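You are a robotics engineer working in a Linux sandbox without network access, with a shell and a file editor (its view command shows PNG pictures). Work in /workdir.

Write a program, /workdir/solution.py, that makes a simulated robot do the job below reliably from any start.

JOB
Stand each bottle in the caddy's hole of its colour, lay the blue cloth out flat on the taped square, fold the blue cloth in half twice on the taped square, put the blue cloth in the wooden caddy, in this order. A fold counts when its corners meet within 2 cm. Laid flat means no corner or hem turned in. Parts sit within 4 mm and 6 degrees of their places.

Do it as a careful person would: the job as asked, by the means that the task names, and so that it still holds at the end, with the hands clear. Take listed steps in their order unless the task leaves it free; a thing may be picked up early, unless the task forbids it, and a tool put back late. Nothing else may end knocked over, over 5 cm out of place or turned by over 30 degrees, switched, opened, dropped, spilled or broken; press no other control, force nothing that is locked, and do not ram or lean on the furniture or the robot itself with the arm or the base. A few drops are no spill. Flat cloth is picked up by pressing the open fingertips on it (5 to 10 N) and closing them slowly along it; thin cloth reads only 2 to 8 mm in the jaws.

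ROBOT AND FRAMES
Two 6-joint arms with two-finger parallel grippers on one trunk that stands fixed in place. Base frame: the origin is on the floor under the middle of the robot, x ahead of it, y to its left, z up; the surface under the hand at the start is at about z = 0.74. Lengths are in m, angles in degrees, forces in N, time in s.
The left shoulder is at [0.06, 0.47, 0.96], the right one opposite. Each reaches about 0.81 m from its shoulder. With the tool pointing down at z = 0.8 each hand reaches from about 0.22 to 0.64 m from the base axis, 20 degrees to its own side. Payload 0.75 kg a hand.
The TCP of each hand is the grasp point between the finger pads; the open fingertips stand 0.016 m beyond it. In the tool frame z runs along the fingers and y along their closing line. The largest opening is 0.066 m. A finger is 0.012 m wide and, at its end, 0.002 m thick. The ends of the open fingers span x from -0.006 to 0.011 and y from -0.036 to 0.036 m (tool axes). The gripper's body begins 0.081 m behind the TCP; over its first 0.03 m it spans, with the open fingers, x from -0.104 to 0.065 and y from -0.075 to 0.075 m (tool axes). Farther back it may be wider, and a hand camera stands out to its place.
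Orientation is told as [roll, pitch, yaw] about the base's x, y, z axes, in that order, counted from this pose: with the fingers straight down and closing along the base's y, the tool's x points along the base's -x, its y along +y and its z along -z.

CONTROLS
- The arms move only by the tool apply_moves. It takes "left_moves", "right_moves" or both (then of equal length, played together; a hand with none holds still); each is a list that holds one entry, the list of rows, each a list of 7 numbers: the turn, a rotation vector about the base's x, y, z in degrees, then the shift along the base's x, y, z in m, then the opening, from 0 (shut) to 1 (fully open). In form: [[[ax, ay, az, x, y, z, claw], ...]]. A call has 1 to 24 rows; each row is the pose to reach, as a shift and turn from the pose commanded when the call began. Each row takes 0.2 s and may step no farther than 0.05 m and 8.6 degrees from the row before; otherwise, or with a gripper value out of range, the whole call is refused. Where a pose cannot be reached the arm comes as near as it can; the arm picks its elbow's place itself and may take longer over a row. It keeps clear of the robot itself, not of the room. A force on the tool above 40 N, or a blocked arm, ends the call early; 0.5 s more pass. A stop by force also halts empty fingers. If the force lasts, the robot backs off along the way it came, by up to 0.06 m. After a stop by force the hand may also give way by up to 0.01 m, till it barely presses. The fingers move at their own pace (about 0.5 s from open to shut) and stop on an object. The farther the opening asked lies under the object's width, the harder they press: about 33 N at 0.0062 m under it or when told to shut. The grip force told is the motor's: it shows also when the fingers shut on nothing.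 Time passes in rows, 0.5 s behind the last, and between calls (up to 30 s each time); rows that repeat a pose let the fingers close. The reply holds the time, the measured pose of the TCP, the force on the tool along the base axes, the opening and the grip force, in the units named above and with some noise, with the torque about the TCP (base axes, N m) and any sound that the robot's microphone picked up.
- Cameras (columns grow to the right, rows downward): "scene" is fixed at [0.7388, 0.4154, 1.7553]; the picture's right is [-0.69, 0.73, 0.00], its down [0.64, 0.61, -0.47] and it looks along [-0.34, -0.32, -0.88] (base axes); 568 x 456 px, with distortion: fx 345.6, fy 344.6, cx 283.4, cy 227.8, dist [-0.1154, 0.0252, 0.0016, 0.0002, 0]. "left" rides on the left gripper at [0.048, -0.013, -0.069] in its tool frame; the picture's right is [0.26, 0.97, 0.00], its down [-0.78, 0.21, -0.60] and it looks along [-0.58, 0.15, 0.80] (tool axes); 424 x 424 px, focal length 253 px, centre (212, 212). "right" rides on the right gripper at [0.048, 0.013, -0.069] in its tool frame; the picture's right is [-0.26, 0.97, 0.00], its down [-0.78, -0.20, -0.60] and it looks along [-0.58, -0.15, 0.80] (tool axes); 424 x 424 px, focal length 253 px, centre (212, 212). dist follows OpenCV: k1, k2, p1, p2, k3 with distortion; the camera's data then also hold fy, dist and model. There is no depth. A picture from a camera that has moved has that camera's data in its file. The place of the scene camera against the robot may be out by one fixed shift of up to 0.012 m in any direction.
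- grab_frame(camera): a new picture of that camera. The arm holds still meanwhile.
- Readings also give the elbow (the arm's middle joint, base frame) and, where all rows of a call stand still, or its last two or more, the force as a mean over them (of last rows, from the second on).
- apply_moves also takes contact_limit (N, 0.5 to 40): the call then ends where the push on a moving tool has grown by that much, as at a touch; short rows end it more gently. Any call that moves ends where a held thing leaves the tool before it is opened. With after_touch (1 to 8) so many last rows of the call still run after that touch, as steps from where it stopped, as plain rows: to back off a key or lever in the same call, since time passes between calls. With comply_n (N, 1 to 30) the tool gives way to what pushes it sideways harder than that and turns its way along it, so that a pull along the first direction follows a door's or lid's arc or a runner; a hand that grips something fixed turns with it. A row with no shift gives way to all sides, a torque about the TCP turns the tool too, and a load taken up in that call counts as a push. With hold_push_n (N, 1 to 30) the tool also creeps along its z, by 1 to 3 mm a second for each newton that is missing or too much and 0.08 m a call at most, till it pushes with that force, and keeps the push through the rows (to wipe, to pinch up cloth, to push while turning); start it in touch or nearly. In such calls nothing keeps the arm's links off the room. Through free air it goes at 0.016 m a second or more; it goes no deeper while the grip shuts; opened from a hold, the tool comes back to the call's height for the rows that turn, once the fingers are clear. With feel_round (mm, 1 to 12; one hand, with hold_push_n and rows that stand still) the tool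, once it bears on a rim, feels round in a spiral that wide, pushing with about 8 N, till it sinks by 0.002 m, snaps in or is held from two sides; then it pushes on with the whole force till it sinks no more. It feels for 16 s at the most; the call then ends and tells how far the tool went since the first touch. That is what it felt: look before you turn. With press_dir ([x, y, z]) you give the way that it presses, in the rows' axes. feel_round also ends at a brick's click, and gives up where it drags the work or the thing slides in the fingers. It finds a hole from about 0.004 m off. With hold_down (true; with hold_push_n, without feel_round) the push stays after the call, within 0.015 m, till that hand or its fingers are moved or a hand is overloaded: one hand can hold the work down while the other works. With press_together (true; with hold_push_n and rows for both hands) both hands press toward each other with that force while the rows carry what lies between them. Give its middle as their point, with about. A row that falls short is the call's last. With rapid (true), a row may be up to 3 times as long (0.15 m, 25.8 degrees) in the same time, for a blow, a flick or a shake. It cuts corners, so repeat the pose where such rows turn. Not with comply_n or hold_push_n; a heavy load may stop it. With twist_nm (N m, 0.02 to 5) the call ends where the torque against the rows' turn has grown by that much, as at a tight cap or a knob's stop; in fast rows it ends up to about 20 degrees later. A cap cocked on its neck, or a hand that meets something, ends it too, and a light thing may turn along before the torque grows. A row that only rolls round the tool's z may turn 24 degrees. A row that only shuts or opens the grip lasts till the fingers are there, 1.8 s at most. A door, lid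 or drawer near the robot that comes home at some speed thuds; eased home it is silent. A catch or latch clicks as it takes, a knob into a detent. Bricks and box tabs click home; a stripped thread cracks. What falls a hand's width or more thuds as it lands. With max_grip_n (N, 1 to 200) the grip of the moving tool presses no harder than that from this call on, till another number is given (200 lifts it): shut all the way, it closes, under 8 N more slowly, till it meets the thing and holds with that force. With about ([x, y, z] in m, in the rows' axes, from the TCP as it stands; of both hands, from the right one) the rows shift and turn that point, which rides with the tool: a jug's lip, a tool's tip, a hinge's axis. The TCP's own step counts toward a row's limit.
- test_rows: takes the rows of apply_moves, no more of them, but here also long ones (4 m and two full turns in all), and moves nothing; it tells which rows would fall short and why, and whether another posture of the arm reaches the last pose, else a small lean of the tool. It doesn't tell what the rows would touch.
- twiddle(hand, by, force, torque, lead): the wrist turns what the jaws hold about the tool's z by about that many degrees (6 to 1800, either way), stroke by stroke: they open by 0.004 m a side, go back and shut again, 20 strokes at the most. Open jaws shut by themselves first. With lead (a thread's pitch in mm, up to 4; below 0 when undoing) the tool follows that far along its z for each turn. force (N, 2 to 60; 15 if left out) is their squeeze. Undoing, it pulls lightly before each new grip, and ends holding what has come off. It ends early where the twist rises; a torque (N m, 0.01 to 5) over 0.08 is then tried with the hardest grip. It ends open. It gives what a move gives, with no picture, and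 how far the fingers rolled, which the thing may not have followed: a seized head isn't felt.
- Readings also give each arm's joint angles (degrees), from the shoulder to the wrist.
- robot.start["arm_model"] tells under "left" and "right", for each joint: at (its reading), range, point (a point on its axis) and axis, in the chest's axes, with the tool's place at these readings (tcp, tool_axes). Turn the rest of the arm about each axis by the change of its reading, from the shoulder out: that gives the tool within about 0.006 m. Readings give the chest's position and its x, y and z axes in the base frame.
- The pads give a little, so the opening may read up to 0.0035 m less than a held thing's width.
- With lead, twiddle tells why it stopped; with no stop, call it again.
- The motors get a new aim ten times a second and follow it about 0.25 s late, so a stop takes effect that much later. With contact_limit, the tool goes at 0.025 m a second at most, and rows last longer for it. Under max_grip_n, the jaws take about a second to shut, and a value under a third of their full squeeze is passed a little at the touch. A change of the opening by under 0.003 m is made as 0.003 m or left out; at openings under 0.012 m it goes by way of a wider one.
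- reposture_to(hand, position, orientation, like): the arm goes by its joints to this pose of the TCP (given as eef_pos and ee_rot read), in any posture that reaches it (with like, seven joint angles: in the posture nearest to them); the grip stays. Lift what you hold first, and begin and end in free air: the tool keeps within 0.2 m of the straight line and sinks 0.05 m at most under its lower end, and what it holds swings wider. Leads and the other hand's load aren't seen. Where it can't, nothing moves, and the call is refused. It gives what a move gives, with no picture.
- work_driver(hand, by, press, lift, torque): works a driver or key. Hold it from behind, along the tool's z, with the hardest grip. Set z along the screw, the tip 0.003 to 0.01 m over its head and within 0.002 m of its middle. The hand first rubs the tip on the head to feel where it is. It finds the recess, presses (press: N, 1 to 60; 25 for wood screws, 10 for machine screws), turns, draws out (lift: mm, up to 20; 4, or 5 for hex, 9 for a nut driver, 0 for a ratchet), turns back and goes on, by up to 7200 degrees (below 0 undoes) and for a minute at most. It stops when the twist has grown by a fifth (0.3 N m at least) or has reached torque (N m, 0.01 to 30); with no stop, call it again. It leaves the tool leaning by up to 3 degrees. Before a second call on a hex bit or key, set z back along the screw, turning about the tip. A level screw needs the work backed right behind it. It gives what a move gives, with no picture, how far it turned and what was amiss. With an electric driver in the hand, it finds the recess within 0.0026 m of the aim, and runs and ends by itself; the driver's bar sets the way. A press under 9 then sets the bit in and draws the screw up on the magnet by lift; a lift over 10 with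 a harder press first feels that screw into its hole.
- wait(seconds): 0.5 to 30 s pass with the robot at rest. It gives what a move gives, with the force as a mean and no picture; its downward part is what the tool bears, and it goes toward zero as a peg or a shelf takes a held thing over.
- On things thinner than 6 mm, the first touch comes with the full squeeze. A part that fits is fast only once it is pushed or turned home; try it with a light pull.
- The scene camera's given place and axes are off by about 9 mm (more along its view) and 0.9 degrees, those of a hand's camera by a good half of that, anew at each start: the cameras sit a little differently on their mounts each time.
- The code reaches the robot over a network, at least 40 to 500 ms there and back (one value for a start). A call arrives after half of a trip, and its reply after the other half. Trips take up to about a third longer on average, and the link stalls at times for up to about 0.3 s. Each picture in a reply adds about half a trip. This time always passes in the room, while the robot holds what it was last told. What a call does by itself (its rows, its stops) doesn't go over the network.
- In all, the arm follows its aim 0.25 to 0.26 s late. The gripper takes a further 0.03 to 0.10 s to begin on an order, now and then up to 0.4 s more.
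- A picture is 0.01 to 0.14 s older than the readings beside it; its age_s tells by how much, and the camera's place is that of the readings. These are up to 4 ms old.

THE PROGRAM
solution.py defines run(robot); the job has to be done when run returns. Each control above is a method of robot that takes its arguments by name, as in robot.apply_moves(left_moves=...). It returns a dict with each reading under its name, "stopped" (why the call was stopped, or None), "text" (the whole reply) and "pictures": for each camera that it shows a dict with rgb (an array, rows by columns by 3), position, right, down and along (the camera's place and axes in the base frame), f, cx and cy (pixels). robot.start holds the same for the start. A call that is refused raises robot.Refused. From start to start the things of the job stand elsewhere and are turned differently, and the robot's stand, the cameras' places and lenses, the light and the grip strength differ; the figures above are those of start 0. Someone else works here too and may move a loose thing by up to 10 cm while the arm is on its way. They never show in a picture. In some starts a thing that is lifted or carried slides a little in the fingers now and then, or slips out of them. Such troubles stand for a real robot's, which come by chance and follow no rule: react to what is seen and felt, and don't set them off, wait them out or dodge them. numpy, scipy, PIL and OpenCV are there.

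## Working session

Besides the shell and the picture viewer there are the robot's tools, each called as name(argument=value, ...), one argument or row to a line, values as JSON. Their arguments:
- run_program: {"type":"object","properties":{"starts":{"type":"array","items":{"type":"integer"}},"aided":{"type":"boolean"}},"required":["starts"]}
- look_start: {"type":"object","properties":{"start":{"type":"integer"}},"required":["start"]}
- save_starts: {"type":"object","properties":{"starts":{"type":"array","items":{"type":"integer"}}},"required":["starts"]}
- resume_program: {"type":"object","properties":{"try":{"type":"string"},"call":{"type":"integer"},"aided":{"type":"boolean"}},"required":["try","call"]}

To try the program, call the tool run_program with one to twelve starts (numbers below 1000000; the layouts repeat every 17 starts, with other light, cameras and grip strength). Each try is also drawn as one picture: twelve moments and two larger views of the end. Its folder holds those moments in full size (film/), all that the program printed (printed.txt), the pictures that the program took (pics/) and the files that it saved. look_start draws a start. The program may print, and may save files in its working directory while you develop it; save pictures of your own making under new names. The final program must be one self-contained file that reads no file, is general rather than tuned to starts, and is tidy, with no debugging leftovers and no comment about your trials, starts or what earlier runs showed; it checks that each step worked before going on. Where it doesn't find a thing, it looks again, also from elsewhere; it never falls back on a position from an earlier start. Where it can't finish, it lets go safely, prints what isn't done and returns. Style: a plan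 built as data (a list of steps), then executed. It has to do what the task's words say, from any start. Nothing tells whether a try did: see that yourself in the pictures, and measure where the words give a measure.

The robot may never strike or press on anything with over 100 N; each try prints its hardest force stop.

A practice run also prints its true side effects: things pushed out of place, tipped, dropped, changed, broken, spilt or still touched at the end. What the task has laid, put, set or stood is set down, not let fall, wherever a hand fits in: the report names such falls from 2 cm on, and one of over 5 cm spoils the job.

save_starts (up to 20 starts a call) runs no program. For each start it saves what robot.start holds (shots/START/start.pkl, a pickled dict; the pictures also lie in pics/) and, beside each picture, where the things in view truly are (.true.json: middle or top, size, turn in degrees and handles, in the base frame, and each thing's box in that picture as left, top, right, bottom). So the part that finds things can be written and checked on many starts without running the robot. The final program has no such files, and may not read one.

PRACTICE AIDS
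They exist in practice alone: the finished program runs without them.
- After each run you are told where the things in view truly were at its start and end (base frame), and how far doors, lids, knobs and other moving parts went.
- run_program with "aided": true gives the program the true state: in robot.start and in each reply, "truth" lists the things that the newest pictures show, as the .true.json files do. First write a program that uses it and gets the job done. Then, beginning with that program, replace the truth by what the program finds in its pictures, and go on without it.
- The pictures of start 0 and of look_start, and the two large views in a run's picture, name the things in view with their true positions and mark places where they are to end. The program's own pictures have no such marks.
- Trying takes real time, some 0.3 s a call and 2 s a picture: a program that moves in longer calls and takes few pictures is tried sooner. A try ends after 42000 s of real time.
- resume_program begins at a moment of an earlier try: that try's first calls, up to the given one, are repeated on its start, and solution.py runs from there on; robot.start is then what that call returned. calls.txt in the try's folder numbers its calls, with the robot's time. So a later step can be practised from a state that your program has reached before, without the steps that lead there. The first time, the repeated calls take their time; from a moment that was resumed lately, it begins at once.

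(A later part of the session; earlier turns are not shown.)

View /workdir/tmp/sheet.png

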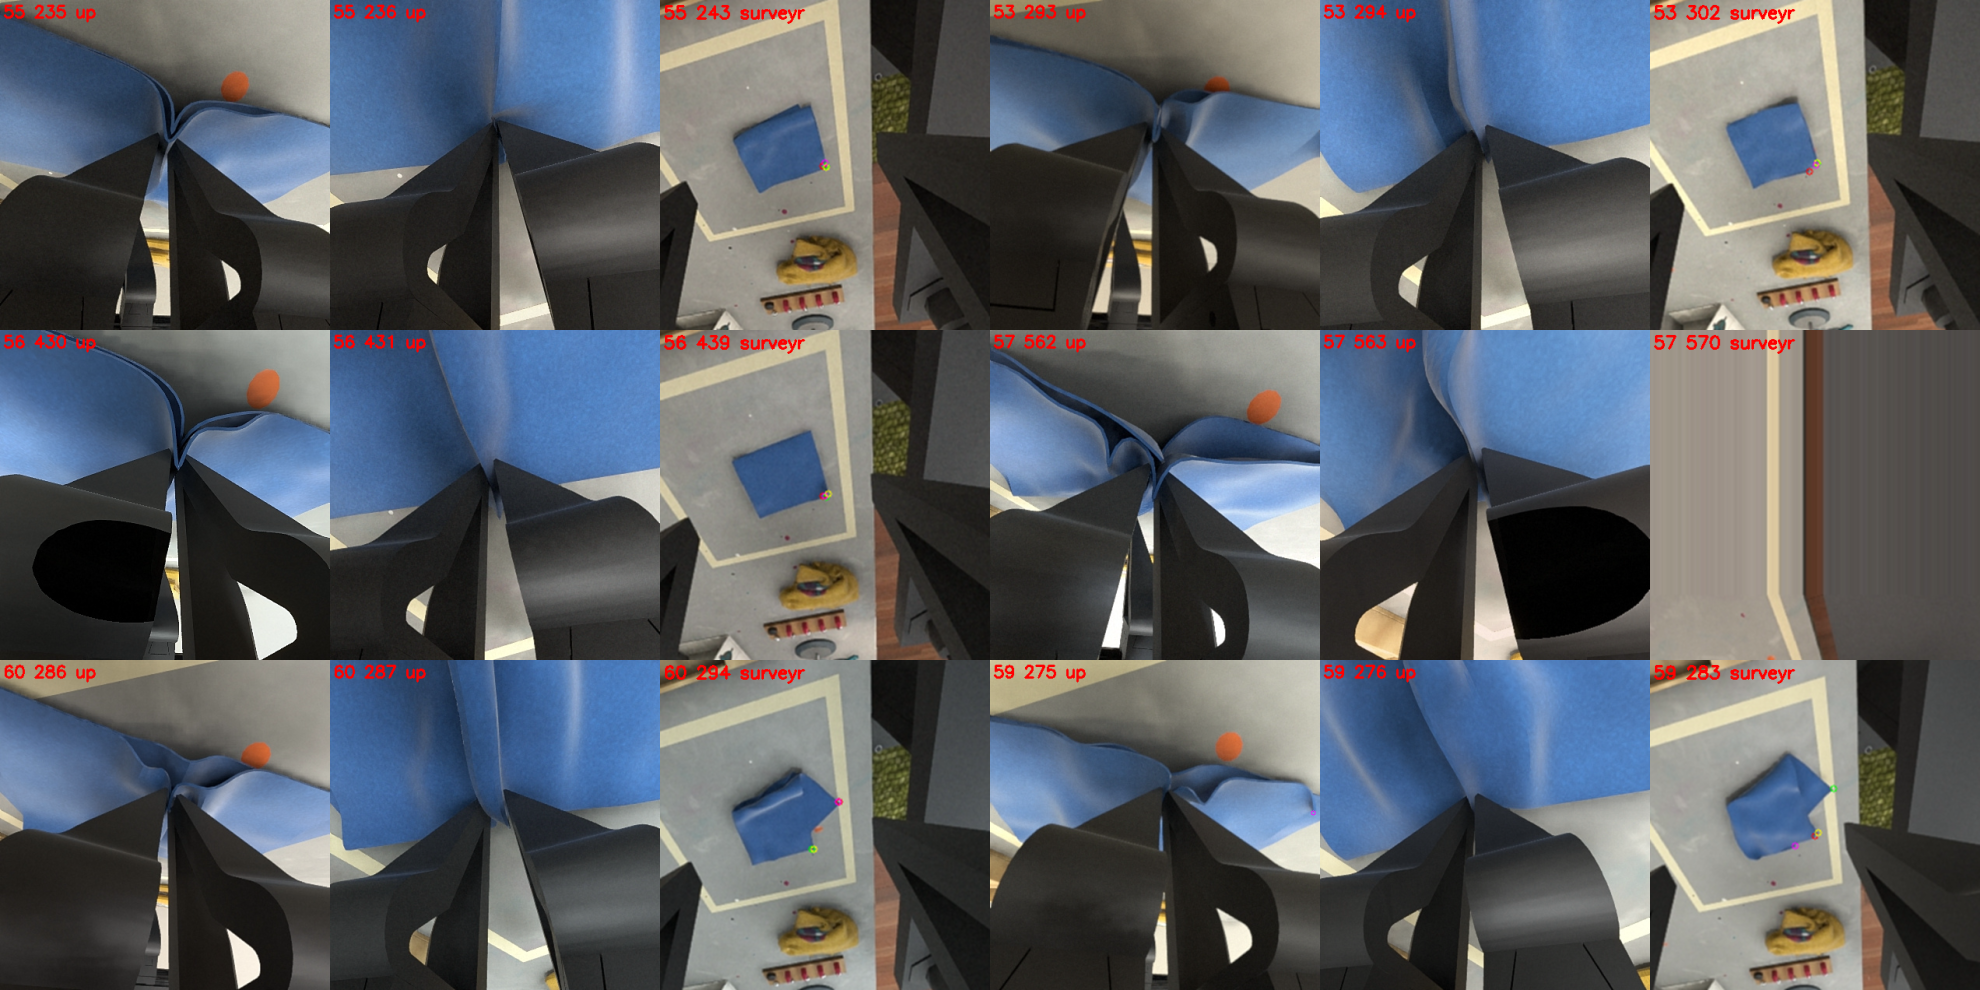

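```bash
cd /workdir/dev; for r in 019 020 021 022 023 024 025 026 027 028 030 031; do for d in ../runs/${r}_start*; do [ -f $d/out.txt ] && grep -h "FOLD 2\| shut \|fold2\|JOB" $d/out.txt | grep -A2 -i "FOLD 2\|fold2" | grep -v "^--" | sed -e 's/^\[[0-9]* t=[0-9.]*\]//' -e 's/.*shut \(left\|right\) lean \([-0-9]*\) op \([0-9.]*\) grip \([0-9.]*\) off \(.*\) slid \(.*\) F \(.*\)/ | L\2 op \3 off \5 F \7/' -e 's/.*FOLD 2\(.*\)/@\1/' | tr -d '\n' | tr '@' '\n' | tr -s ' ' | sed "s/^/$(basename $d | sed s/_start/:/) /" | cut -c1-230; echo; done; done | grep " op "
```

```text
026:24  [-0.043 0.072] [ 0.023 -0.035] -58 7.0 shut left lean 30 op 2.9 off [ 0.6 -0.9] slid [ 0.8 -0.9] F [-2.4 2.4 8.8] shut right lean -22 op 2.5 off [0.7 1.2] slid [-2. 1.4] F [-6.5 -5.7 14.4]
026:24  [-0.049 0.073] [ 0.007 -0.043] -64 10.0 shut left lean 30 op 3.0 off [ 1.5 -1.2] slid [ 0.5 -1.5] F [-3.3 3. 11.5] shut right lean -22 op 2.2 off [2.6 3.7] slid [-1.5 1.8] F [ 2.4 1. 15. ]
026:24  [-0.054 0.073] [-0.006 -0.049] -68 5.0 shut left lean 30 op 3.6 off [ 1.9 -1.6] slid [-0.3 -0.7] F [-0.8 2.4 8.4] shut right lean -22 op 2.2 off [1.9 1.6] slid [0.3 2.1] F [-1.1 -1.6 9.8]
026:24  [-0.059 0.07 ] [-0.009 -0.049] -67 7.0 shut left lean 30 op 6.2 off [ 1.3 -1.8] slid [ 1.1 -0.6] F [-1.6 2. 10.3] shut right lean -22 op 2.3 off [2. 3.1] slid [0.1 1.4] F [ 0. -0.3 13.6]
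026:25  [-0.047 0.071] [ 0.023 -0.035] -57 7.0 shut left lean 30 op 4.4 off [ 0.7 -0.3] slid [0. 0.1] F [ 2.5 -2. 12.7] shut right lean -22 op 4.1 off [1.2 1.6] slid [-0.8 1.6] F [-6.4 -6.6 11. ]
026:26  [-0.122 0.008] [ 0.024 -0.041] -18 7.0 shut left lean 30 op 2.3 off [ 1.1 -4.4] slid [-0.9 -2.1] F [-1.1 0.1 11.8] shut right lean -22 op 6.4 off [1.3 1.3] slid [-0.5 0.2] F [ 5.8 4.3 12.6]
026:26  [-0.131 0.008] [ 0.019 -0.047] -20 10.0 shut left lean 30 op 2.3 off [ 1.5 -2.2] slid [-1.4 -3.4] F [ 0.2 0.4 14.6] shut right lean -22 op 2.5 off [ 0. -0.6] slid [-1.8 -1. ] F [ 7.4 4.6 16.4]
026:26  [-0.133 0.01 ] [ 0.012 -0.054] -24 5.0 shut left lean 30 op 2.3 off [ 1.7 -2.4] slid [1.3 0.5] F [-1.1 4.8 9.3] shut right lean -22 op 2.1 off [-0. -0.9] slid [ 0.6 -0.3] F [1. 0.8 7.8]
026:26  [-0.129 0.014] [ 0.006 -0.065] -30 7.0 shut left lean 30 op 2.3 off [ 1.4 -1.5] slid [ 0.9 -1.7] F [-0.5 2.3 10.8] shut right lean -22 op 3.0 off [-1.6 -2. ] slid [-0.5 0.7] F [-4.6 -4.7 10.7]
026:27  [-0.048 0.075] [ 0.019 -0.035] -59 7.0 shut left lean 30 op 2.9 off [ 2. -1.] slid [-1.5 -1.6] F [ 0.8 0. 10.2] shut right lean -22 op 2.6 off [0.8 0.9] slid [-0.6 0.5] F [ 4.4 3.1 18.6]
026:31  [-0.052 0.081] [ 0.016 -0.037] -60 7.0 shut left lean 30 op 2.3 off [ 1.6 -2.4] slid [ 0.6 -0.6] F [ 0. 1.2 10.9] shut right lean -22 op 3.4 off [1.7 2.4] slid [-0.2 0.8] F [ 4.1 3.3 13.3]
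026:32  [-0.115 0.002] [ 0.005 -0.045] -21 7.0 shut left lean 30 op 2.3 off [ 0.7 -2.2] slid [ 2. -0.7] F [ 0. -0.8 11.7] shut right lean -22 op 6.1 off [2.8 2.7] slid [-0.6 -0.1] F [ 8. 5.3 12.4]
026:32  [-0.116 0.006] [ 0.003 -0.047] -24 10.0 shut left lean 30 op 3.2 off [ 0.7 -1.5] slid [0.6 0.8] F [ 0.4 -1.8 17.1] shut right lean -22 op 3.7 off [0.4 1.3] slid [-0.6 2.4] F [ 2.2 1. 16.1]
026:33  [-0.049 0.075] [ 0.016 -0.034] -59 7.0 shut left lean 30 op 7.9 off [ 2.3 -1.9] slid [ 1.2 -0.3] F [-1.6 2.1 10.7] shut right lean -22 op 2.3 off [1.2 2.2] slid [-0.7 1.2] F [ 5.9 4. 13.2]
026:34  [-0.048 0.068] [ 0.02 -0.037] -57 7.0 shut left lean 30 op 2.2 off [ 2.2 -1.4] slid [ 2. -1.5] F [0.4 1.2 9.7] shut right lean -22 op 2.1 off [2.6 2.8] slid [-2.7 2.7] F [-5.9 -3.7 11.7]
026:34  [-0.049 0.072] [ 0.014 -0.038] -60 10.0 shut left lean 30 op 2.1 off [ 1.2 -0.6] slid [ 1.4 -0.4] F [ 4.7 -3. 8.8] shut right lean -22 op 1.9 off [3.6 2.8] slid [-1.7 2.3] F [-4.6 -2.4 7.9]
026:34  [-0.056 0.071] [ 0.005 -0.041] -61 5.0 shut left lean 30 op 2.6 off [ 1.9 -1.1] slid [ 0.1 -1.9] F [-4.2 5. 7.4] shut right lean -22 op 2.1 off [1.5 2.5] slid [-0.3 1. ] F [ 2.8 1.7 12.1]
026:34  [-0.062 0.065] [-0.002 -0.047] -62 7.0 shut left lean 30 op 1.9 off [ 2.1 -1.2] slid [ 1.7 -0.1] F [-3.1 4.6 8.7] shut right lean -22 op 2.2 off [0.8 2. ] slid [-0.6 1.7] F [-4.4 -5. 7.1]
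028:36  [-0.113 0.002] [ 0.005 -0.047] -23 14 | L30 op 2.2 off [ 1.9 -1.8 3.8] F 18.8 8.6 | L-22 op 0.0 off [-0.2 1.4 3.9] F 9.4 4.1
028:36  [-0.118 0.006] [ 0.005 -0.037] -19 20 | L30 op 2.5 off [ 0.3 -2.2 4.1] F 22.9 10.0 | L-22 op 0.0 off [2.4 1.9 4.5] F 13.3 10.5
028:36  [-0.119 0.007] [ 0.003 -0.033] -18 20 | L30 op 2.5 off [ 0.2 -1.7 3.9] F 26.4 14.6 | L-22 op 0.0 off [ 0.8 -1.8 4.8] F 13.9 7.3
028:36  [-0.121 0.016] [ 0.002 -0.026] -19 20 | L30 op 13.1 off [ 0.7 -1.3 4. ] F 22.9 13.5 | L-22 op 0.0 off [0.1 1.1 5.1] F 13.5 12.9
028:36  [-0.118 0.022] [-0.002 -0.033] -25 20 | L30 op 2.2 off [ 0.5 -1.8 4.1] F 22.0 10.5 | L-22 op 4.7 off [-1.4 -0.7 3.9] F 14.3 11.6
028:38  [-0.115 0.001] [ 0.012 -0.052] -23 17 | L30 op 2.6 off [ 1.7 -2.5 5.4] F 19.4 14.0 | L-22 op 0.0 off [0.8 1. 3.9] F 10.8 10.5
028:38  [-0.118 0.001] [ 0.01 -0.052] -22 24 | L30 op 3.8 off [ 1.1 -2.9 5.4] F 26.2 15.1 | L-22 op 0.0 off [-0.9 0.2 3.9] F 12.4 11.3
028:38  [-0.122 0.001] [ 0.005 -0.054] -24 20 | L30 op 3.5 off [ 0.6 -2.3 5.3] F 25.3 15.1 | L-22 op 2.3 off [1.5 1.3 3.5] F 10.3 13.1
028:39  [-0.05 0.074] [ 0.016 -0.035] -59 14 | L30 op 4.2 off [ 2.4 -0.7 2.9] F 10.0 8.3 | L-22 op 3.4 off [1.9 0.6 4.4] F 18.1 13.7
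028:40  [-0.117 -0.001] [ 0.003 -0.045] -20 20 | L30 op 2.7 off [-0.2 -2.3 1.8] F 23.3 9.4 | L-22 op 0.7 off [2.5 0.9 5.8] F 10.3 11.0
028:40  [-0.118 0. ] [-0. -0.048] -22 14 | L30 op 3.4 off [ 0.5 -0.8 2.2] F 18.8 10.6 | L-22 op 2.0 off [-0.1 0.2 5.4] F 12.2 10.7
028:41  [-0.048 0.077] [ 0.019 -0.037] -59 17 | L30 op 4.1 off [ 1.7 -1.3 2.8] F 14.3 3.2 | L-22 op 3.3 off [-0.2 0.6 2.9] F 24.0 8.2
028:42  [-0.115 0.002] [ 0.004 -0.047] -22 14 | L30 op 4.8 off [ 1. -1.8 2.7] F 17.7 10.1 | L-22 op 4.5 off [-0.4 -1.2 2.7] F 12.7 14.5
028:44  [-0.11 0.002] [ 0.008 -0.046] -22 17 | L30 op 4.4 off [ 2.1 -0.9 1.9] F 19.0 9.5 | L-22 op 2.1 off [2.4 1.1 4.5] F 11.8 8.3
028:46  [-0.117 0.003] [ 0.011 -0.051] -23 20 | L30 op 3.6 off [ 0.8 -2.3 2.9] F 25.1 9.9 | L-22 op 2.1 off [ 0.4 -0.4 4.4] F 11.8 11.6
028:46  [-0.116 0.004] [ 0.012 -0.047] -22 20 | L30 op 2.6 off [ 0.9 -2.5 3.4] F 21.6 11.4 | L-22 op 4.9 off [0.9 0.5 5.3] F 13.0 10.8
028:46  [-0.117 0.012] [ 0.008 -0.045] -24 14 | L30 op 3.9 off [ 1.8 -2.4 3.7] F 17.3 4.3 | L-22 op 3.9 off [0.5 1.4 5. ] F 14.2 11.8
```

```bash
cd /workdir/dev; ls ../runs | tr '\n' ' '; echo; cat r5.py; cat rq.py; cat q.sh; ls /workdir /workdir/tmp | head -80
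```

```text
002_start0 003_start0 003_start2 003_start3 004_start0 004_start1 004_start11 004_start16 004_start2 004_start3 004_start4 004_start5 004_start6 004_start7 004_start8 004_start9 005_start0 005_start1 005_start10 005_start11 005_start12 005_start2 005_start3 005_start4 005_start5 005_start6 005_start7 005_start8 006_start0 006_start1 006_start2 006_start3 006_start4 006_start5 006_start6 006_start7 007_start0 007_start1 007_start10 007_start11 007_start2 007_start3 007_start4 007_start5 007_start6 007_start7 007_start8 007_start9 008_start12 008_start13 008_start14 008_start15 008_start16 008_start17 008_start18 008_start19 008_start20 008_start21 008_start22 008_start23 009_start12 010_start12 011_start12 012_start12 013_start12 014_start12 015_start12 016_start12 017_start12 018_start12 019_start12 020_start12 021_start12 022_start12 023_start12 024_start12 025_start12 026_start24 026_start25 026_start26 026_start27 026_start28 026_start29 026_start30 026_start31 026_start32 026_start33 026_start34 026_start35 027_start32 028_start36 028_start37 028_start38 028_start39 028_start40 028_start41 028_start42 028_start43 028_start44 028_start45 028_start46 028_start47 029_start36 029_start38 029_start40 029_start42 029_start44 029_start46 030_start0 031_start0 032_start0 032_start1 032_start10 032_start11 032_start2 032_start3 032_start4 032_start5 032_start6 032_start7 032_start8 032_start9 033_start52 033_start53 033_start54 033_start55 033_start56 033_start57 033_start58 033_start59 033_start60 033_start61 033_start62 033_start63 
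def threestep(self, w1=0.056, d1=0.02, w2=0.056, d2=0.108, w3=0.034, d3=0.064, open1=0.016, spine=-1, hand="right", **more):
    rig = self.rig
    o = self.outline(); c, a, b, (w, l) = long_box(o)
    b = b * spine
    line = lambda d: c + b * (w / 2 - d)
    p = easiest(ridge(self, hand, line(d1), a, w1, layers=2))
    say("THREESTEP", p.yaw, p.lean, p.place)
    rig.move(leg(**{hand: to(at(p.place, HOVER), p.R, 1.0), OTHER[hand]: to(at([0.06, 0.2], 0.22), tool(-120), 1.0)}), leg(**{hand: to()}))
    rig.look(hand, "hover")
    for d, width in ((d2, w2), (d3, w3)):
        ridge_take(self, [p], lift=0.02)
        rig.move(leg(rows=1, **{hand: to(at(p.grip, 0.005))}), leg(rows=2, **{hand: to(claw=open1 / JAW)}), leg(**{hand: to()}), leg(0.02, **{hand: to(at(p.grip, 0.06))}))
        rig.look(OTHER[hand], "watch"); say("   let go", cloth_mm())
        p = easiest(ridge(self, hand, line(d), a, width, [p.sense], layers=2))
        rig.move(leg(**{hand: to(at(p.place, 0.06), p.R, width / JAW)}))
    ridge_take(self, [p])
    rig.look(OTHER[hand], "watch"); say("   third", cloth_mm())
    hang_and_lay(self, p, l / 2 - 0.026, -a, c - 0.06 * a, **more)

def lay_pair(self, pinches, L, way, end, tilt=20, run=0.19, gap=0.014, taut=0.004, floor=0.008, watch=True):
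    rig = self.rig
    pl, pr = pinches
    middle, span, was = (pl.grip + pr.grip) / 2, dist(pl.grip, pr.grip) + taut, heading(pl.grip - pr.grip)
    line = 90 + wrap(heading(way), 180)
    def station(place, height, share=0.0, line=line):
        return {p.hand: to(at(place + SIDE[p.hand] * span / 2 * along(line), height), tilted(tool(p.yaw + line - was, p.lean), way, tilt * share)) for p in pinches}
    start = end - run * way
    rig.move(leg(0.025, **station(middle, 0.6 * L, 0, was)), leg(0.025, **station(middle, L + 0.03, 0, was)),
             *[leg(0.025, **station(middle + s * (start - middle), L + 0.028, 0, was + s * (line - was))) for s in (0.25, 0.5, 0.75, 1)], leg(rows=3, **station(start, L + 0.014)))
    rig.look("scene", "hang"); say("   hang", cloth_mm(), spread_of()); show(rig, "hang")
    self.check_holds(HANDS)
    rig.move(leg(0.02, **station(end - (run - 0.09) * way, L - 0.016)), leg(0.015, **station(end - 0.05 * way, 0.68 * L, 0.3)), leg(0.018, **station(end - 0.018 * way, 0.3 * L, 0.8)), leg(0.012, **station(end, floor, 1)), free=False)
    rig.look("scene", "set"); say("   set", cloth_mm(), spread_of()); show(rig, "set")
    P = {h: self.arms[h].aim[0] + 0.002 * UP for h in HANDS}
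    out = {h: -self.arms[h].pose()[1][:, 2] for h in HANDS}
    rig.move(leg(rows=2, **{h: to(P[h], claw=gap / JAW) for h in HANDS}), leg(left=to(), right=to()), leg(0.012, **{h: to(P[h] + 0.035 * out[h]) for h in HANDS}), leg(0.03, **{h: to(P[h] + 0.06 * out[h] + 0.05 * UP, claw=1.0) for h in HANDS}), free=False)
    rig.look("left", "off"); say("   off", cloth_mm(), spread_of())

def plain_ridge(self, hand, place, yaw, lean, width, layers=1):
    p = Pinch(self.arms[hand], place, along(yaw + 90), width / 2, 1, lean, layers)
    p.opening, p.R = width, tool(yaw, lean)
    say("   ridge", hand, np.round(p.place, 3), round(yaw), lean, "reach", p.arm.reaches(at(p.place), p.R), "low", round(np.sort(p.shape[:, 2])[16] - TABLE, 3))
    return p

def fold1t(self, width=0.038, inset=0.02, theta=60, centre=(-0.015, 0.02), leans=(0, 24), **more):
    rig = self.rig
    o = self.outline(); nr, fr, fl, nl = o.box
    across = unit(nl + fl - nr - fr)
    pl = plain_ridge(self, "left", (nl + fl) / 2 - inset * across, heading(-across), leans[0], width)
    pr = plain_ridge(self, "right", (nr + fr) / 2 + inset * across, heading(across), leans[1], width)
    rig.move(leg(**{p.hand: to(at(p.place, HOVER), p.R, 1.0) for p in (pl, pr)}), leg(left=to(), right=to()))
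    [rig.look(h, "hover") for h in HANDS]
    ridge_take(self, [pl, pr])
    way = -along(-theta)
    lay_pair(self, [pl, pr], (o.sides[0] - width) / 2, way, np.array(centre) + way * (o.sides[0] / 4 - width / 2 + 0.004), **more)

def fold2t(self, w1=0.05, d1=0.018, w2=0.05, d2=0.02, leans=(32, -24), lift1=0.012, end=(-0.06, 0.0), sign=-1, **more):
    rig = self.rig
    o = self.outline(); c, a, b, (w, l) = long_box(o)
    pl = plain_ridge(self, "left", c - b * (w / 2 - d1), heading(b), leans[0], w1, 2)
    pr = plain_ridge(self, "right", c + b * (w / 2 - d2), heading(b) + 180 * (leans[1] > 0), leans[1], w2, 2)
    say("   clearance", cdist(pl.shape, pr.shape).min())
    rig.move(leg(left=to(at(pl.place - 0.04 * b, HOVER), pl.R, 1.0), right=to(at(pr.place + 0.05 * b, HOVER), pr.R, 1.0)), leg(left=to(), right=to()))
    [rig.look(h, "hover") for h in HANDS]
    ridge_take(self, [pl], lift=lift1)
    rig.look("right", "watch"); say("   first", cloth_mm())
    ridge_take(self, [pr], lift=lift1)
    rig.look("scene", "both"); say("   second", cloth_mm()); show(rig, "both")
    lay_pair(self, [pl, pr], (l - w2) / 2, sign * AHEAD, np.array(end), **more)

def along_mm(a, b, c):
    C = SPY.cloth()[:, :2] - c
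    return np.round(np.c_[C @ a, C @ b] * 1000).astype(int).tolist()

def air_take(self, p, height, lift, steps=0):
    rig, h = self.rig, p.hand
    goal = lambda z, w=p.opening: {h: to(at(p.place, z), p.R, w / JAW)}
    rig.move(leg(0.03, **goal(0.035)), leg(0.01, **goal(height + 0.008)))
    rig.settle([h], 0.0015, 0.0015)
    rig.move(leg(0.004, **goal(height)), free=False)
    rig.look(h, "down"); show(rig, "down", h)
    for w in np.linspace(p.opening, 0, steps + 2)[1:]:
        for rows in (3, 1):
            with suppress(Stopped):
                rig.move(leg(rows=rows, **goal(height, w)), leg(**{h: to()}), free=False, max_grip_n=200)
                break
        if steps: rig.look(h, "closing")
    p.grip = p.arm.pose()[0][:2]
    rig.move(leg(0.012, rows=2, **{h: to(at(p.grip, lift))}))
    rig.look(h, "up"); report_hold(p)

def fold2u(self, pre=(), w1=0.062, d1=0.035, w2=0.04, d2=0.014, leans=(32, -28), lift1=0.03, force=7.0, h2=0.005, end=(-0.06, 0.0), sign=-1, steps=0, lay=True, **more):
    rig = self.rig
    o = self.outline(); c, a, b, (w, l) = long_box(o)
    say("   halved", along_mm(a, b, c))
    pl = plain_ridge(self, "left", c - b * (w / 2 - d1), heading(b), leans[0], w1, 2)
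    pr = plain_ridge(self, "right", c + b * (w / 2 - d2), heading(b) + 180 * (leans[1] > 0), leans[1], w2, 2)
    say("   clearance", cdist(pl.shape, pr.shape).min())
    rig.move(leg(left=to(at(pl.place - 0.04 * b, HOVER), pl.R, 1.0), right=to(at(pr.place + 0.05 * b, HOVER), pr.R, 1.0)), leg(left=to(), right=to()))
    [rig.look(h, "hover") for h in HANDS]
    for d, width in pre:
        p = plain_ridge(self, "left", c - b * (w / 2 - d), heading(b), 24, width, 2)
        ridge_take(self, [p], force, lift=0.02)
        rig.move(leg(0.012, left=to(at(p.grip, 0.008))), leg(rows=2, left=to(claw=0.022 / JAW)), leg(left=to()), leg(0.02, left=to(at(p.grip, 0.05))), leg(left=to(at(pl.place, 0.05), pl.R, w1 / JAW)))
        rig.look("right", "watch"); say("   pre", along_mm(a, b, c))
    ridge_take(self, [pl], force, lift=lift1)
    rig.look("right", "watch"); say("   first", along_mm(a, b, c))
    if h2 is None:
        ridge_take(self, [pr], force, lift=lift1)
    else:
        air_take(self, pr, h2, lift1, steps)
    say("   second", along_mm(a, b, c))
    if lay:
        lay_pair(self, [pl, pr], (l - w2) / 2, sign * AHEAD, np.array(end), floor=0.011, **more)
        self.outline(); say(spread_of())

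def fold2s(self, w1=0.04, d1=0.02, w2=0.04, d2=0.022, leans=(30, -22), force=7.0, end=(-0.06, 0.0), sign=-1, lay=True, **more):
    rig = self.rig
    o = self.outline(); c, a, b, (w, l) = long_box(o)
    say("   halved", along_mm(a, b, c))
    pl = plain_ridge(self, "left", c - b * (w / 2 - d1), heading(b), leans[0], w1, 2)
    pr = plain_ridge(self, "right", c + b * (w / 2 - d2), heading(b) + 180 * (leans[1] > 0), leans[1], w2, 2)
    say("   clearance", cdist(pl.shape, pr.shape).min())
    rig.move(leg(left=to(at(pl.place - 0.02 * b, HOVER), pl.R, 1.0), right=to(at(pr.place + 0.03 * b, HOVER), pr.R, 1.0)), leg(left=to(), right=to()))
    [rig.look(h, "hover") for h in HANDS]
    ridge_take(self, [pl, pr], force, lift=0.02)
    say("   second", along_mm(a, b, c))
    if lay:
        lay_pair(self, [pl, pr], (l - w2) / 2, sign * AHEAD, np.array(end), floor=0.011, **more)
        self.outline(); say(spread_of())
@harness
def run(robot):
    import glob
    for f in sorted(glob.glob(f"/workdir/tmp/queue/s{START}_*.py")):
        try:
            os.rename(f, "job.py")
        except OSError:
            continue
        break
    code = open("job.py").read()
    say("JOB", time.strftime("%H:%M:%S"), code.strip().replace("\n", " ; "))
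    exec(code, globals(), dict(robot=robot))
#!/bin/bash
# q.sh START FOLDER CALL 'code' : queue a job
f=/workdir/tmp/queue/s$1_$(date +%s%N).py
printf 'rig, bottles, cloth = resumed(robot, "%s", %s)\n%s\n' "$2" "$3" "$4" > $f
/workdir:
dev
dev_run26
dev_run28
dev_run32
dev_run7
dev_run8
pics
runs
shots
solution.py
start0
tmp

/workdir/tmp:
a.png
bottle_views.pkl
cal.pkl
cal_008_start12.pkl
calls.pkl
h_left.png
h_right.png
log.pkl
m0.png
m1.png
m2.png
mock.txt
mock0.txt
queue
sheet.png
taken
tips.pkl
```

```bash
cd /workdir/dev; for r in 009 010 011 012 013 014 015 016 017 018 019 020 021 022 023 024 025 027; do echo "== $r"; grep -v "settle\|press\|    \[" ../runs/${r}_start*/out.txt | sed -e 's/^\[[0-9]* t=[0-9.]*\]//' | grep "JOB\|hold \|SURVEY\| off \[\[\|real sec" | tr -s ' ' | cut -c1-200 | tail -9; done
```

```text
== 009
 SURVEY open 1.0 [[-150, -126, 1], [-117, 149, 4], [133, 114, 1], [104, -147, 8]] area 0.97 [[256, 275], -6, [3, 7, 12, 6]]
 hold left op 1.5 corners at [275, 112, 122, 273]
 hold right op 2.2 corners at [113, 276, 273, 106]
 off [[57, -140, 1], [58, 135, 1], [66, 134, 1], [56, -136, 9]] [275, 274, 9, 8, 271, 270]
 SURVEY open 0.52 [[57, -140, 1], [58, 135, 1], [66, 134, 1], [56, -136, 9]] area 0.49 [[129, 277], -3, [8, 5, 10, 12]]
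 hold right op 2.2 corners at [141, 144, 128, 121]
 off [[-35, 5, 1], [-4, 111, 1], [20, 51, 14], [7, 29, 1]] [110, 73, 48, 66, 83, 29]
 SURVEY open 0.3 [[-35, 5, 1], [-4, 111, 1], [20, 51, 14], [7, 29, 1]] area 0.25 [[143, 182], 45, [45, 53, 4, 24]]
 real seconds 529
== 010
 SURVEY open 1.0 [[-150, -126, 1], [-117, 149, 4], [133, 114, 1], [104, -147, 8]] area 0.97 [[256, 275], -6, [3, 7, 11, 6]]
 hold left op 1.5 corners at [275, 110, 117, 270]
 hold right op 2.2 corners at [107, 273, 272, 105]
 off [[-27, -104, 1], [-92, 128, 1], [-6, 150, 1], [-22, -118, 6]] [241, 255, 16, 89, 256, 269]
 SURVEY open 0.51 [[-27, -104, 1], [-92, 128, 1], [-6, 150, 1], [-22, -118, 6]] area 0.47 [[140, 272], -2, [18, 10, 7, 27]]
 hold left op 1.5 corners at [230, 36, 53, 244]
 off [[-27, -101, 1], [-41, 33, 1], [-23, -100, 8], [-20, -115, 8]] [135, 8, 17, 134, 150, 15]
 SURVEY open 0.3 [[-27, -101, 1], [-41, 33, 1], [-23, -100, 8], [-20, -115, 8]] area 0.28 [[140, 176], 0, [16, 8, 35, 41]]
 real seconds 378
== 011
 JOB 04:47:44 rig, bottles, cloth = resumed(robot, "008_start12", 176) ; fold2e(cloth); cloth.outline(); say(spread_of())
 SURVEY open 0.52 [[57, -140, 1], [58, 135, 1], [66, 134, 1], [56, -136, 9]] area 0.49 [[129, 277], -3, [8, 6, 10, 12]]
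 hold left op 1.9 corners at [240, 52, 55, 232]
 off [[58, -131, 1], [54, -6, 39], [59, -132, 9], [59, -125, 7]] [131, 8, 9, 130, 123, 7]
 SURVEY open 0.27 [[58, -131, 1], [54, -6, 39], [59, -132, 9], [59, -125, 7]] area 0.25 [[134, 163], 0, [16, 13, 5, 33]]
 real seconds 276
== 012
 JOB 04:53:09 rig, bottles, cloth = resumed(robot, "008_start12", 176) ; fold2e(cloth, bite=0.018, tilt=35); cloth.outline(); say(spread_of())
 SURVEY open 0.52 [[57, -140, 1], [58, 135, 1], [66, 134, 1], [56, -136, 9]] area 0.49 [[129, 276], -3, [7, 6, 10, 12]]
 hold left op 1.9 corners at [252, 47, 49, 246]
 off [[55, -131, 1], [113, -77, 5], [26, -183, 8], [54, -126, 10]] [79, 60, 10, 137, 77, 64]
 SURVEY open 0.35 [[55, -131, 1], [113, -77, 5], [26, -183, 8], [54, -126, 10]] area 0.32 [[180, 185], 27, [33, 52, 22, 42]]
 real seconds 252
== 013
 JOB 05:02:27 rig, bottles, cloth = resumed(robot, "008_start12", 176) ; ptest(cloth,"left","L",thick=0.0015,force=10); ptest(cloth,"right","R",thick=0.0,force=10,back=False)
 real seconds 166
== 014
 JOB 05:06:04 rig, bottles, cloth = resumed(robot, "008_start12", 176) ; ptest(cloth,"left","L",bite=0.034,thick=0.0018,force=10); ptest(cloth,"right","R",bite=0.016,thick=0.0012,force=10,back=False)
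 real seconds 152
== 015
 JOB 05:10:36 rig, bottles, cloth = resumed(robot, "008_start12", 176) ; ptest(cloth,"left","L",bite=0.028,thick=0.0016,force=8,film=True,rows=6); ptest(cloth,"right","R",bite=0.038,thick=0.002,force=
 real seconds 220
== 016
 SURVEY open 1.0 [[-150, -126, 1], [-117, 149, 4], [133, 114, 1], [104, -147, 8]] area 0.97 [[256, 274], -6, [3, 7, 11, 6]]
 hold left op 1.9 corners at [274, 102, 120, 272]
 hold right op 2.2 corners at [112, 274, 274, 107]
 off [[-150, -55, 5], [-3, 179, 8], [1, 178, 5], [-146, -52, 1]] [276, 278, 6, 5, 272, 273]
 SURVEY open 0.5 [[-150, -55, 5], [-3, 179, 8], [1, 178, 5], [-146, -52, 1]] area 0.47 [[128, 276], -28, [3, 4, 6, 20]]
 hold left op 2.8 corners at [242, 45, 37, 238]
 off [[-166, -70, 6], [-138, -117, 29], [-133, -96, 23], [-162, -66, 1]] [59, 45, 8, 22, 63, 47]
 SURVEY open 0.26 [[-166, -70, 6], [-138, -117, 29], [-133, -96, 23], [-162, -66, 1]] area 0.22 [[129, 140], -33, [18, 20, 5, 6]]
 real seconds 584
== 017
 JOB 05:34:17 rig, bottles, cloth = resumed(robot, "008_start12", 176) ; twostep(cloth); cloth.outline(); say(spread_of())
 SURVEY open 0.52 [[57, -140, 1], [58, 135, 1], [66, 134, 1], [56, -136, 9]] area 0.49 [[129, 277], -3, [8, 6, 11, 13]]
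 hold right op 3.4 corners at [160, 151, 152, 155]
 hold right op 3.4 corners at [124, 118, 115, 118]
 off [[23, 60, 2], [2, 67, 1], [13, 58, 2], [29, 45, 1]] [22, 10, 16, 14, 35, 21]
 SURVEY open 0.27 [[23, 60, 2], [2, 67, 1], [13, 58, 2], [29, 45, 1]] area 0.24 [[130, 143], 18, [9, 5, 14, 19]]
 real seconds 479
== 018
 JOB 05:46:25 rig, bottles, cloth = resumed(robot, "008_start12", 176) ; threestep(cloth); cloth.outline(); say(spread_of())
 SURVEY open 0.52 [[57, -140, 1], [58, 135, 1], [66, 134, 1], [56, -136, 9]] area 0.49 [[129, 276], -3, [7, 6, 10, 12]]
 hold right op 8.4 corners at [162, 153, 155, 158]
 real seconds 143
== 019
 hold left op 2.2 corners at [280, 111, 107, 274]
 hold right op 2.2 corners at [114, 276, 271, 107]
 off [[-107, -102, 1], [132, 34, 1], [129, 36, 3], [-101, -103, 8]] [275, 273, 9, 4, 270, 269]
 SURVEY open 0.52 [[-107, -102, 1], [132, 34, 1], [129, 36, 3], [-101, -103, 8]] area 0.48 [[127, 280], -58, [8, 9, 9, 5]]
 hold left op 2.5 corners at [161, 158, 152, 158]
 hold right op 4.7 corners at [116, 119, 115, 89]
 off [[59, -52, 1], [61, -55, 2], [58, -51, 5], [31, -63, 1]] [4, 4, 30, 6, 31, 30]
 SURVEY open 0.26 [[59, -52, 1], [61, -55, 2], [58, -51, 5], [31, -63, 1]] area 0.24 [[144, 128], -2, [7, 10, 3, 14]]
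 real seconds 620
== 020
 JOB 06:05:39 rig, bottles, cloth = resumed(robot, "008_start12", 176) ; fold2u(cloth, steps=1, lay=False)
 SURVEY open 0.52 [[-107, -102, 1], [132, 34, 1], [129, 36, 3], [-101, -103, 8]] area 0.48 [[127, 280], -58, [9, 7, 10, 5]]
 hold left op 4.0 corners at [140, 137, 131, 135]
 hold right op 0.0 corners at [140, 135, 131, 134]
 real seconds 179
== 021
 JOB 06:12:35 rig, bottles, cloth = resumed(robot, "008_start12", 176) ; fold2s(cloth)
 SURVEY open 0.52 [[-107, -102, 1], [132, 34, 1], [129, 36, 3], [-101, -103, 8]] area 0.48 [[127, 280], -58, [9, 8, 10, 5]]
 hold left op 1.9 corners at [160, 160, 154, 157]
 hold right op 3.4 corners at [124, 120, 115, 120]
 off [[54, -64, 1], [60, -65, 2], [56, -64, 4], [25, -41, 6]] [6, 4, 37, 5, 43, 39]
 SURVEY open 0.26 [[54, -64, 1], [60, -65, 2], [56, -64, 4], [25, -41, 6]] area 0.23 [[144, 124], -3, [4, 10, 2, 13]]
 real seconds 282
== 022
 JOB 06:28:46 rig, bottles, cloth = resumed(robot, "008_start12", 176) ; holding(rig); shift_both(cloth, [-0.03,0], 0.004); shift_both(cloth, [-0.03,0]); shift_both(cloth, [0,0.04]); shift_both(cloth,
 real seconds 79
== 023
 JOB 06:31:21 rig, bottles, cloth = resumed(robot, "008_start12", 176) ; rig.move(leg(left=resting("left"))) ; C3=np.array([0.104,-0.147]) ; closeup(cloth,"right",C3,90); closeup(cloth,"right",C3,45) 
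 real seconds 97
== 024
 JOB 06:36:02 rig, bottles, cloth = resumed(robot, "008_start12", 176) ; rig.move(leg(left=to(at([-0.1,0.12],0.14),tool(-90,16)),right=resting("right"))) ; import re ; for y,lean in ((0.118,16),(0.045
 real seconds 13
== 025
 JOB 06:37:43 rig, bottles, cloth = resumed(robot, "008_start12", 176) ; fold1e(cloth); fold2w(cloth); cloth.outline(); say(spread_of())
 SURVEY open 1.0 [[-150, -126, 1], [-117, 149, 4], [133, 114, 1], [104, -147, 8]] area 0.97 [[256, 274], -6, [3, 7, 11, 5]]
 hold left op 1.9 corners at [274, 94, 117, 273]
 hold right op 2.2 corners at [113, 273, 273, 107]
 off [[-157, -77, 6], [30, 123, 6], [12, 132, 8], [-157, -77, 1]] [274, 269, 5, 20, 274, 269]
 SURVEY open 0.5 [[-157, -77, 6], [30, 123, 6], [12, 132, 8], [-157, -77, 1]] area 0.47 [[126, 274], -37, [5, 4, 11, 12]]
 hold left op 2.2 corners at [123, 116, 114, 149]
 hold right op 0.0 corners at [153, 161, 166, 159]
 real seconds 417
== 027
 JOB 08:55:55 rig, bottles, cloth = resumed(robot, "026_start32", 293) ; closure_test(rig, cloth, [ ; [([32,26,19,13,7,0,0,0], {})], ; [([32,26,19,13], {}), ([0,0], {})], ; [([0,0], {})], ; [([32,26,1
 SURVEY open 0.99 [[-111, -164, 1], [-131, 111, 1], [112, 138, 1], [142, -130, 1]] area 0.96 [[254, 276], 5, [5, 12, 7, 9]]
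 real seconds 961
```

```bash
cd /workdir/dev; cat r2.py r3.py r4.py | cut -c1-220 | head -150; ls ../dev_run8; grep -n "def fold" -A32 ../dev_run8/m5_cloth.py | cut -c1-200 | head -110
```

```text
def ptest(self, hand, where, bite=0.024, margin=0.008, thick=0.0015, force=7.0, follow=1.0, rows=7, lean=16, share=0.55, bias=0.0, back=True, film=False):
    """where: 'L' or 'R' side of the halved cloth of 009"""
    rig, arm = self.rig, self.arms[hand]
    E = dict(L=(np.array([0.0161, 0.1388]), along(87)), R=(np.array([0.002, -0.1374]), along(267)))
    edge, outward = E[where]
    C = SPY.cloth()
    ids = [1, 2] if where == "L" else [0, 3]
    sense = 1 if where == "L" else -1
    p = Pinch(arm, edge, outward, bite, sense, lean, 2)
    p.opening = bite + margin
    R = lambda w: tilted(tool(p.yaw, lean), outward, min(12, np.degrees(np.arctan2(thick, max(w, 0.008)))))
    p.R = R(p.opening)
    say("PTEST", where, dict(bite=bite, margin=margin, thick=thick, force=force, follow=follow, rows=rows, lean=lean, bias=bias))
    rig.move(leg(**{hand: to(at(p.place, 0.07), p.R, 1.0), OTHER[hand]: resting(OTHER[hand])}), leg(**{hand: to()}))
    self.aim_anew(p)
    goal = lambda h: {hand: to(at(p.place, 0.0014 + h), p.R, p.opening / JAW)}
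    rig.move(leg(0.03, **goal(0.025)), leg(0.01, **goal(0.012)))
    rig.settle([hand], 0.002)
    rig.move(leg(0.006, **goal(0.0)), free=False)
    push = rig.press([hand], force)[hand]
    p.start = arm.pose()[0][:2]
    rig.look(hand, "down"); say("   down", np.round((p.start - p.place) * 1000, 1), arm.force, cloth_mm())
    def goal(w):
        g = to(at(p.place - follow * outward * (p.opening - w) / 2, 0.0014), R(w), w / JAW, push)
        return {hand: (*g[:3], g[3] - bias * np.r_[outward, 0])}
    legs = [leg(**goal(w)) for w in np.linspace(p.opening, 0, rows + 1)[1:]]
    if film:
        for one in legs[:-1]:
            with suppress(Stopped):
                rig.move(one, free=False, max_grip_n=200)
            rig.look(hand, "film"); say("   film", arm.opening, round((arm.pose()[0][:2] - p.start) @ outward * 1000, 1), round((arm.pose()[0][2] - TABLE) * 1000, 1), arm.force)
        legs = legs[-1:]
    for legs in (legs, legs[-1:], legs[-1:]):
        with suppress(Stopped):
            rig.move(*legs, leg(rows=2, **{hand: to(press=push)}), free=False, max_grip_n=200)
            break
    p.grip = arm.pose()[0][:2]
    rig.look(hand, "shut"); say("   shut slid out", round((p.grip - p.start) @ outward * 1000, 1), "F", arm.force, arm.opening, cloth_mm())
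    rig.move(leg(0.02, **{hand: to(at(p.grip - 0.01 * outward, 0.03), tool(p.yaw, lean))}), leg(0.03, **{hand: to(at(p.grip - 0.04 * outward, 0.09))}))
    rig.look(hand, "up"); C = SPY.cloth()
    say("   RESULT op", round(arm.opening * 1000, 1), "z", np.round((C[ids, 2] - TABLE) * 1000), "dist", np.round(np.linalg.norm(C[ids] - arm.pose()[0], axis=1) * 1000))
    if back:
        rig.move(leg(0.03, **{hand: to(at(p.grip, 0.015))}), leg(rows=2, **{hand: to(claw=0.4)}), leg(**{hand: to(at(p.grip, 0.1))}))
    return p
def ridge_take(self, pinches, force=7.0, lift=0.028):
    rig, hands = self.rig, [p.hand for p in pinches]
    goal = lambda h: {p.hand: to(at(p.place, 0.0014 + h), p.R, p.opening / JAW) for p in pinches}
    rig.move(leg(0.03, **goal(0.02)), leg(0.01, **goal(0.007)))
    rig.settle(hands, 0.0015)
    rig.move(leg(**goal(0.0)), free=False)
    push = rig.press(hands, force)
    for p in pinches:
        p.start = p.arm.pose()[0][:2]
    for rows in (6, 2, 1):
        with suppress(Stopped):
            rig.move(leg(rows=rows, **{h: to(claw=0.0, press=push[h]) for h in hands}), leg(rows=2, **{h: to(press=push[h]) for h in hands}), free=False, max_grip_n=200)
            break
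    for p in pinches:
        p.grip = p.arm.pose()[0][:2]
        say("   shut", p.hand, "off", np.round((p.start - p.place) * 1000, 1), "slid", np.round((p.grip - p.start) * 1000, 1), "F", p.arm.force, p.arm.opening)
    if lift:
        rig.move(leg(0.012, rows=2, **{p.hand: to(at(p.grip, lift)) for p in pinches}))
    for p in pinches:
        rig.look(p.hand, "up"); report_hold(p)

def fold1n(self, width=0.038, inset=0.02, theta=30, centre=(-0.03, 0.03), sign=1, tilt=20, run=0.19, gap=0.014):
    rig = self.rig
    o = self.outline(); nr, fr, fl, nl = o.box
    ahead, across = unit(fr + fl - nr - nl), unit(nl + fl - nr - fr)
    pl = ridge(self, "left", (nl + fl) / 2 - inset * across, ahead, width, [1], leans=(16,))[0]
    pr = ridge(self, "right", (nr + fr) / 2 + inset * across, ahead, width, [-1], leans=(16,))[0]
    say("FOLD 1", pl.yaw, pr.yaw, pl.place, pr.place)
    rig.move(leg(**{p.hand: to(at(p.place, HOVER), p.R, 1.0) for p in (pl, pr)}), leg(left=to(), right=to()))
    [rig.look(h, "hover") for h in HANDS]
    ridge_take(self, [pl, pr])
    L = (o.sides[0] - width) / 2
    middle, span = (pl.grip + pr.grip) / 2, dist(pl.grip, pr.grip) + 0.004
    way = sign * along(-theta)
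    def station(place, height, share=0.0, yaw=-theta):
        return {h: to(at(place + SIDE[h] * span / 2 * along(yaw + 90), height), tilted(tool(yaw - 90 * SIDE[h], 16), way, tilt * share)) for h in HANDS}
    end = np.array(centre) + way * (o.sides[0] / 4 - width / 2 + 0.004)
    start = end - run * way
    skew = heading(ahead)
    rig.move(leg(0.025, **station(middle, 0.6 * L, 0, skew)), leg(0.025, **station(middle, L + 0.03, 0, skew)), leg(0.025, **station(start, L + 0.025)), leg(rows=3, **station(start, L + 0.014)))
    rig.look("scene", "hang"); rig.look("left", "hangr"); say("   hang", cloth_mm(), spread_of()); show(rig, "hang")
    self.check_holds(HANDS)
    rig.move(leg(0.02, **station(end - (run - 0.09) * way, L - 0.016)), leg(0.015, **station(end - 0.05 * way, 0.68 * L, 0.3)), leg(0.018, **station(end - 0.018 * way, 0.3 * L, 0.8)), leg(0.012, **station(end, 0.008, 1))
    rig.look("left", "set"); say("   set", cloth_mm(), spread_of()); show(rig, "set")
    P = {h: self.arms[h].aim[0] + 0.002 * UP for h in HANDS}
    out = {h: -self.arms[h].pose()[1][:, 2] for h in HANDS}
    rig.move(leg(rows=2, **{h: to(P[h], claw=gap / JAW) for h in HANDS}), leg(left=to(), right=to()), leg(0.012, **{h: to(P[h] + 0.035 * out[h]) for h in HANDS}), leg(0.03, **{h: to(P[h] + 0.04 * out[h] + 0.07 * UP, claw
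    [rig.look(h, "off") for h in HANDS]; say("   off", cloth_mm(), spread_of())

def loop_take(self, hand, edge, outward, sense, lean, bite=0.038, margin=0.008, thick=0.0021, force=7.0, rows=8, floor=0.0014):
    rig, arm = self.rig, self.arms[hand]
    p = Pinch(arm, edge, outward, bite, sense, lean, 2)
    p.opening = bite + margin
    R = lambda w: tilted(tool(p.yaw, lean), outward, np.degrees(np.arctan2(thick, max(w, 0.016))))
    p.R = R(p.opening)
    rig.move(leg(**{hand: to(at(p.place, HOVER), p.R, 1.0), OTHER[hand]: resting(OTHER[hand])}), leg(**{hand: to()}))
    self.aim_anew(p)
    goal = lambda h: {hand: to(at(p.place, floor + h), p.R, p.opening / JAW)}
    rig.move(leg(0.03, **goal(0.025)), leg(0.01, **goal(0.012)))
    rig.settle([hand], 0.002)
    rig.move(leg(0.006, **goal(0.0)), free=False)
    push = rig.press([hand], force)[hand]
    p.start = arm.pose()[0][:2]
    rig.look(hand, "down"); say("   down", np.round((p.start - p.place) * 1000, 1), arm.force, cloth_mm())
    legs = [leg(**{hand: to(at(p.place - outward * (p.opening - w) / 2, floor), R(w), w / JAW, push)}) for w in np.linspace(p.opening, 0, rows + 1)[1:]]
    for legs in (legs, legs[-1:], legs[-1:]):
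        with suppress(Stopped):
            rig.move(*legs, leg(rows=2, **{hand: to(press=push)}), free=False, max_grip_n=200)
            break
    p.grip = arm.pose()[0][:2]
    rig.look(hand, "shut"); say("   shut slid out", round((p.grip - p.start) @ outward * 1000, 1), "F", arm.force, arm.opening, cloth_mm())
    rig.move(leg(0.012, rows=2, **{hand: to(at(p.grip - 0.005 * outward, 0.03), tool(p.yaw, lean))}))
    rig.look(hand, "up"); report_hold(p)
    return p

def long_box(o):
    """near-right hem corner, near-right spine end, far-left spine end, far-left hem corner (spine toward far right)"""
    box = o.box
    k = int(np.argmin([b @ unit([1, 0.6]) + 0.3 * abs(b[1]) for b in box]))
    a = unit(max((box[1] - box[0], box[3] - box[0]), key=np.linalg.norm)); a = a * np.sign(a[1])
    b = along(heading(a) - 90); c = box.mean(0)
    return c, a, b, np.sort(o.sides)

def fold2n(self, share=0.5, lean=16, tilt=0, short=0.004, wipe=0.045, wipe_h=0.007, wipe_press=0.0, watch=True, **more):
    rig, hand = self.rig, "left"
    o = self.outline(); c, a, b, (w, l) = long_box(o)
    edge, target = (c + s * a * l / 2 + (0.5 - share) * w * b for s in (1, -1))
    say("FOLD 2", edge, target, heading(a), w, l)
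    p = loop_take(self, hand, edge, a, 1, lean, **more)
    end = target + a * (p.bite - short)
    rise = dist(p.grip, end) / 2
    st = lambda s, h, t=0: leg(0.022, **{hand: to(at(p.grip + s * (end - p.grip), h), tilted(tool(p.yaw, lean), -a, t))})
    rig.move(st(0.2, 0.6 * rise), st(0.5, 0.92 * rise), st(0.75, 0.7 * rise, tilt / 2), st(0.93, 0.042, tilt), st(0.97, 0.028, tilt))
    if watch:
        rig.move(leg(right=to(at([0.03, -0.2], 0.2), tool(135))), leg(right=to()))
        rig.look("right", "watch")
    rig.look(hand, "near"); say("   near", cloth_mm())
    rig.settle([hand], 0.003, 0.003)
    rig.move(leg(0.008, **{hand: to(at(end, 0.009))}), free=False)
    rig.look(hand, "set"); show(rig, "set", hand); say("   set", cloth_mm(), spread_of())
    if watch: rig.look("right", "watch")
    opening = 0.03
    P = end - a * opening / 2
    up = np.sin(np.radians(tilt)) * opening / 2
    R = tool(p.yaw, lean)
    rig.move(leg(rows=3, **{hand: to(at(P, 0.010 + up), claw=opening / JAW)}), leg(rows=2, **{hand: to(at(P, wipe_h + 0.002), tilted(R, a, 6), press=wipe_press)}), free=False)
build.py
cam.py
devlog.py
dl.py
e1.py
e2.py
e5.py
e6.py
e7.py
e8.py
kin.py
lib0.py
m1_core.py
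m2_see_bottles.py
m3_see_cloth.py
m4_bottles.py
m5_cloth.py
m6_plan.py
mock.py
old
sheet.py
t1.py
t10.py
t11.py
t12.py
t13.py
t14.py
t15.py
t16.py
t17.py
t18.py
t19.py
t2.py
t20.py
t21.py
t22.py
t23.py
t24.py
t25.py
t26.py
t27.py
t28.py
t29.py
t3.py
t30.py
t31.py
t32.py
t33.py
t34.py
t4.py
t5.py
t6.py
t7.py
t8.py
t9.py
x0.py
398:    def fold_once(self):
399-        """Lays the far hem on the near one."""
400-        say("FOLD 1")  #dev
401-        near_right, far_right, far_left, near_left = self.outline().corners()
402-        best = self.hem_pinches(far_left, far_right, along(heading(far_left.place - far_right.place) - 90), TUNE["fold_bite"])
403-        if best is None:
404-            raise Trouble("the far corners are out of reach")
405-        self.take(*best[1])
406-        inward = INSET * unit(near_right.place - near_left.place)
407-        self.turn_over(best[1], (near_left.place + inward, near_right.place - inward))
408-
409-    def is_folded(self, parts):
410-        outline = self.outline()
411-        return outline.found and (np.abs(outline.sides - self.flat_sides / parts) < 0.035).all() and outline.area > 0.75 * outline.sides.prod()
412-
413-    def is_halved(self):
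414-        return self.is_folded([2, 1])
415-
416:    def fold_twice(self):
417-        """Lays the left end of the halved cloth on its right end."""
418-        say("FOLD 2")  #dev
419-        near_right, far_right, far_left, near_left = self.outline().corners()
420-        share = 0.5 - TUNE["fold2_shift"]
421-        edge, target = (near.place + share * (far.place - near.place) for near, far in ((near_left, far_left), (near_right, far_right)))
422-        pinch = easiest(self.pinches("left", edge, unit(edge - target), TUNE["fold_bite"], [1], layers=2))
423-        self.rig.move(leg(right=resting("right")))
424-        self.take(pinch)
425-        self.turn_over([pinch], [target])
426-
427-    def is_quartered(self):
428-        return self.is_folded([2, 2])
429-
430-    # Putting it away.
431-
432-    def stow(self):
433-        """Takes the folded cloth by one side and draws it into the caddy's tray."""
434-        say("STOW", TUNE["stow"])  #dev
435-        outline, caddy = self.outline(), self.bottles.caddy
436-        near_right, far_right, far_left, near_left = outline.box
437-        edge = {"spine": near_left + far_left, "open": near_right + far_right, "hems": near_left + near_right, "far": far_left + far_right, "corner": 2 * near_right}[TUNE["stow"]] / 2
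438-        middle = outline.box.mean(0)
439-        pinch = easiest(self.pinches("right", edge, unit(edge - middle), TUNE["stow_bite"], layers=4))
440-        self.rig.move(leg(left=resting("left")))
441-        self.take(pinch)
442-        way = along(caddy.yaw + (45 if TUNE["stow"] == "corner" else 90) * pinch.sense)
443-        hang = 2 * dist(edge, middle) - pinch.bite
444-        R, end = pinch.facing(way, -5), caddy.tray + way * (hang - pinch.bite) / 2
445-        start, height = end - (hang + 0.01) * way, hang + 0.08
446-        self.rig.move(leg(0.02, right=to(at((pinch.grip + middle) / 2, 0.6 * hang))), leg(0.025, right=to(at(middle + [0.03, 0], height))),
447-                      leg(0.03, right=to(at(caddy.tray + 0.19 * along(caddy.yaw + 80), height), R)),
448-                      leg(0.025, right=to(at(start, height))), leg(rows=3, right=to()))
```

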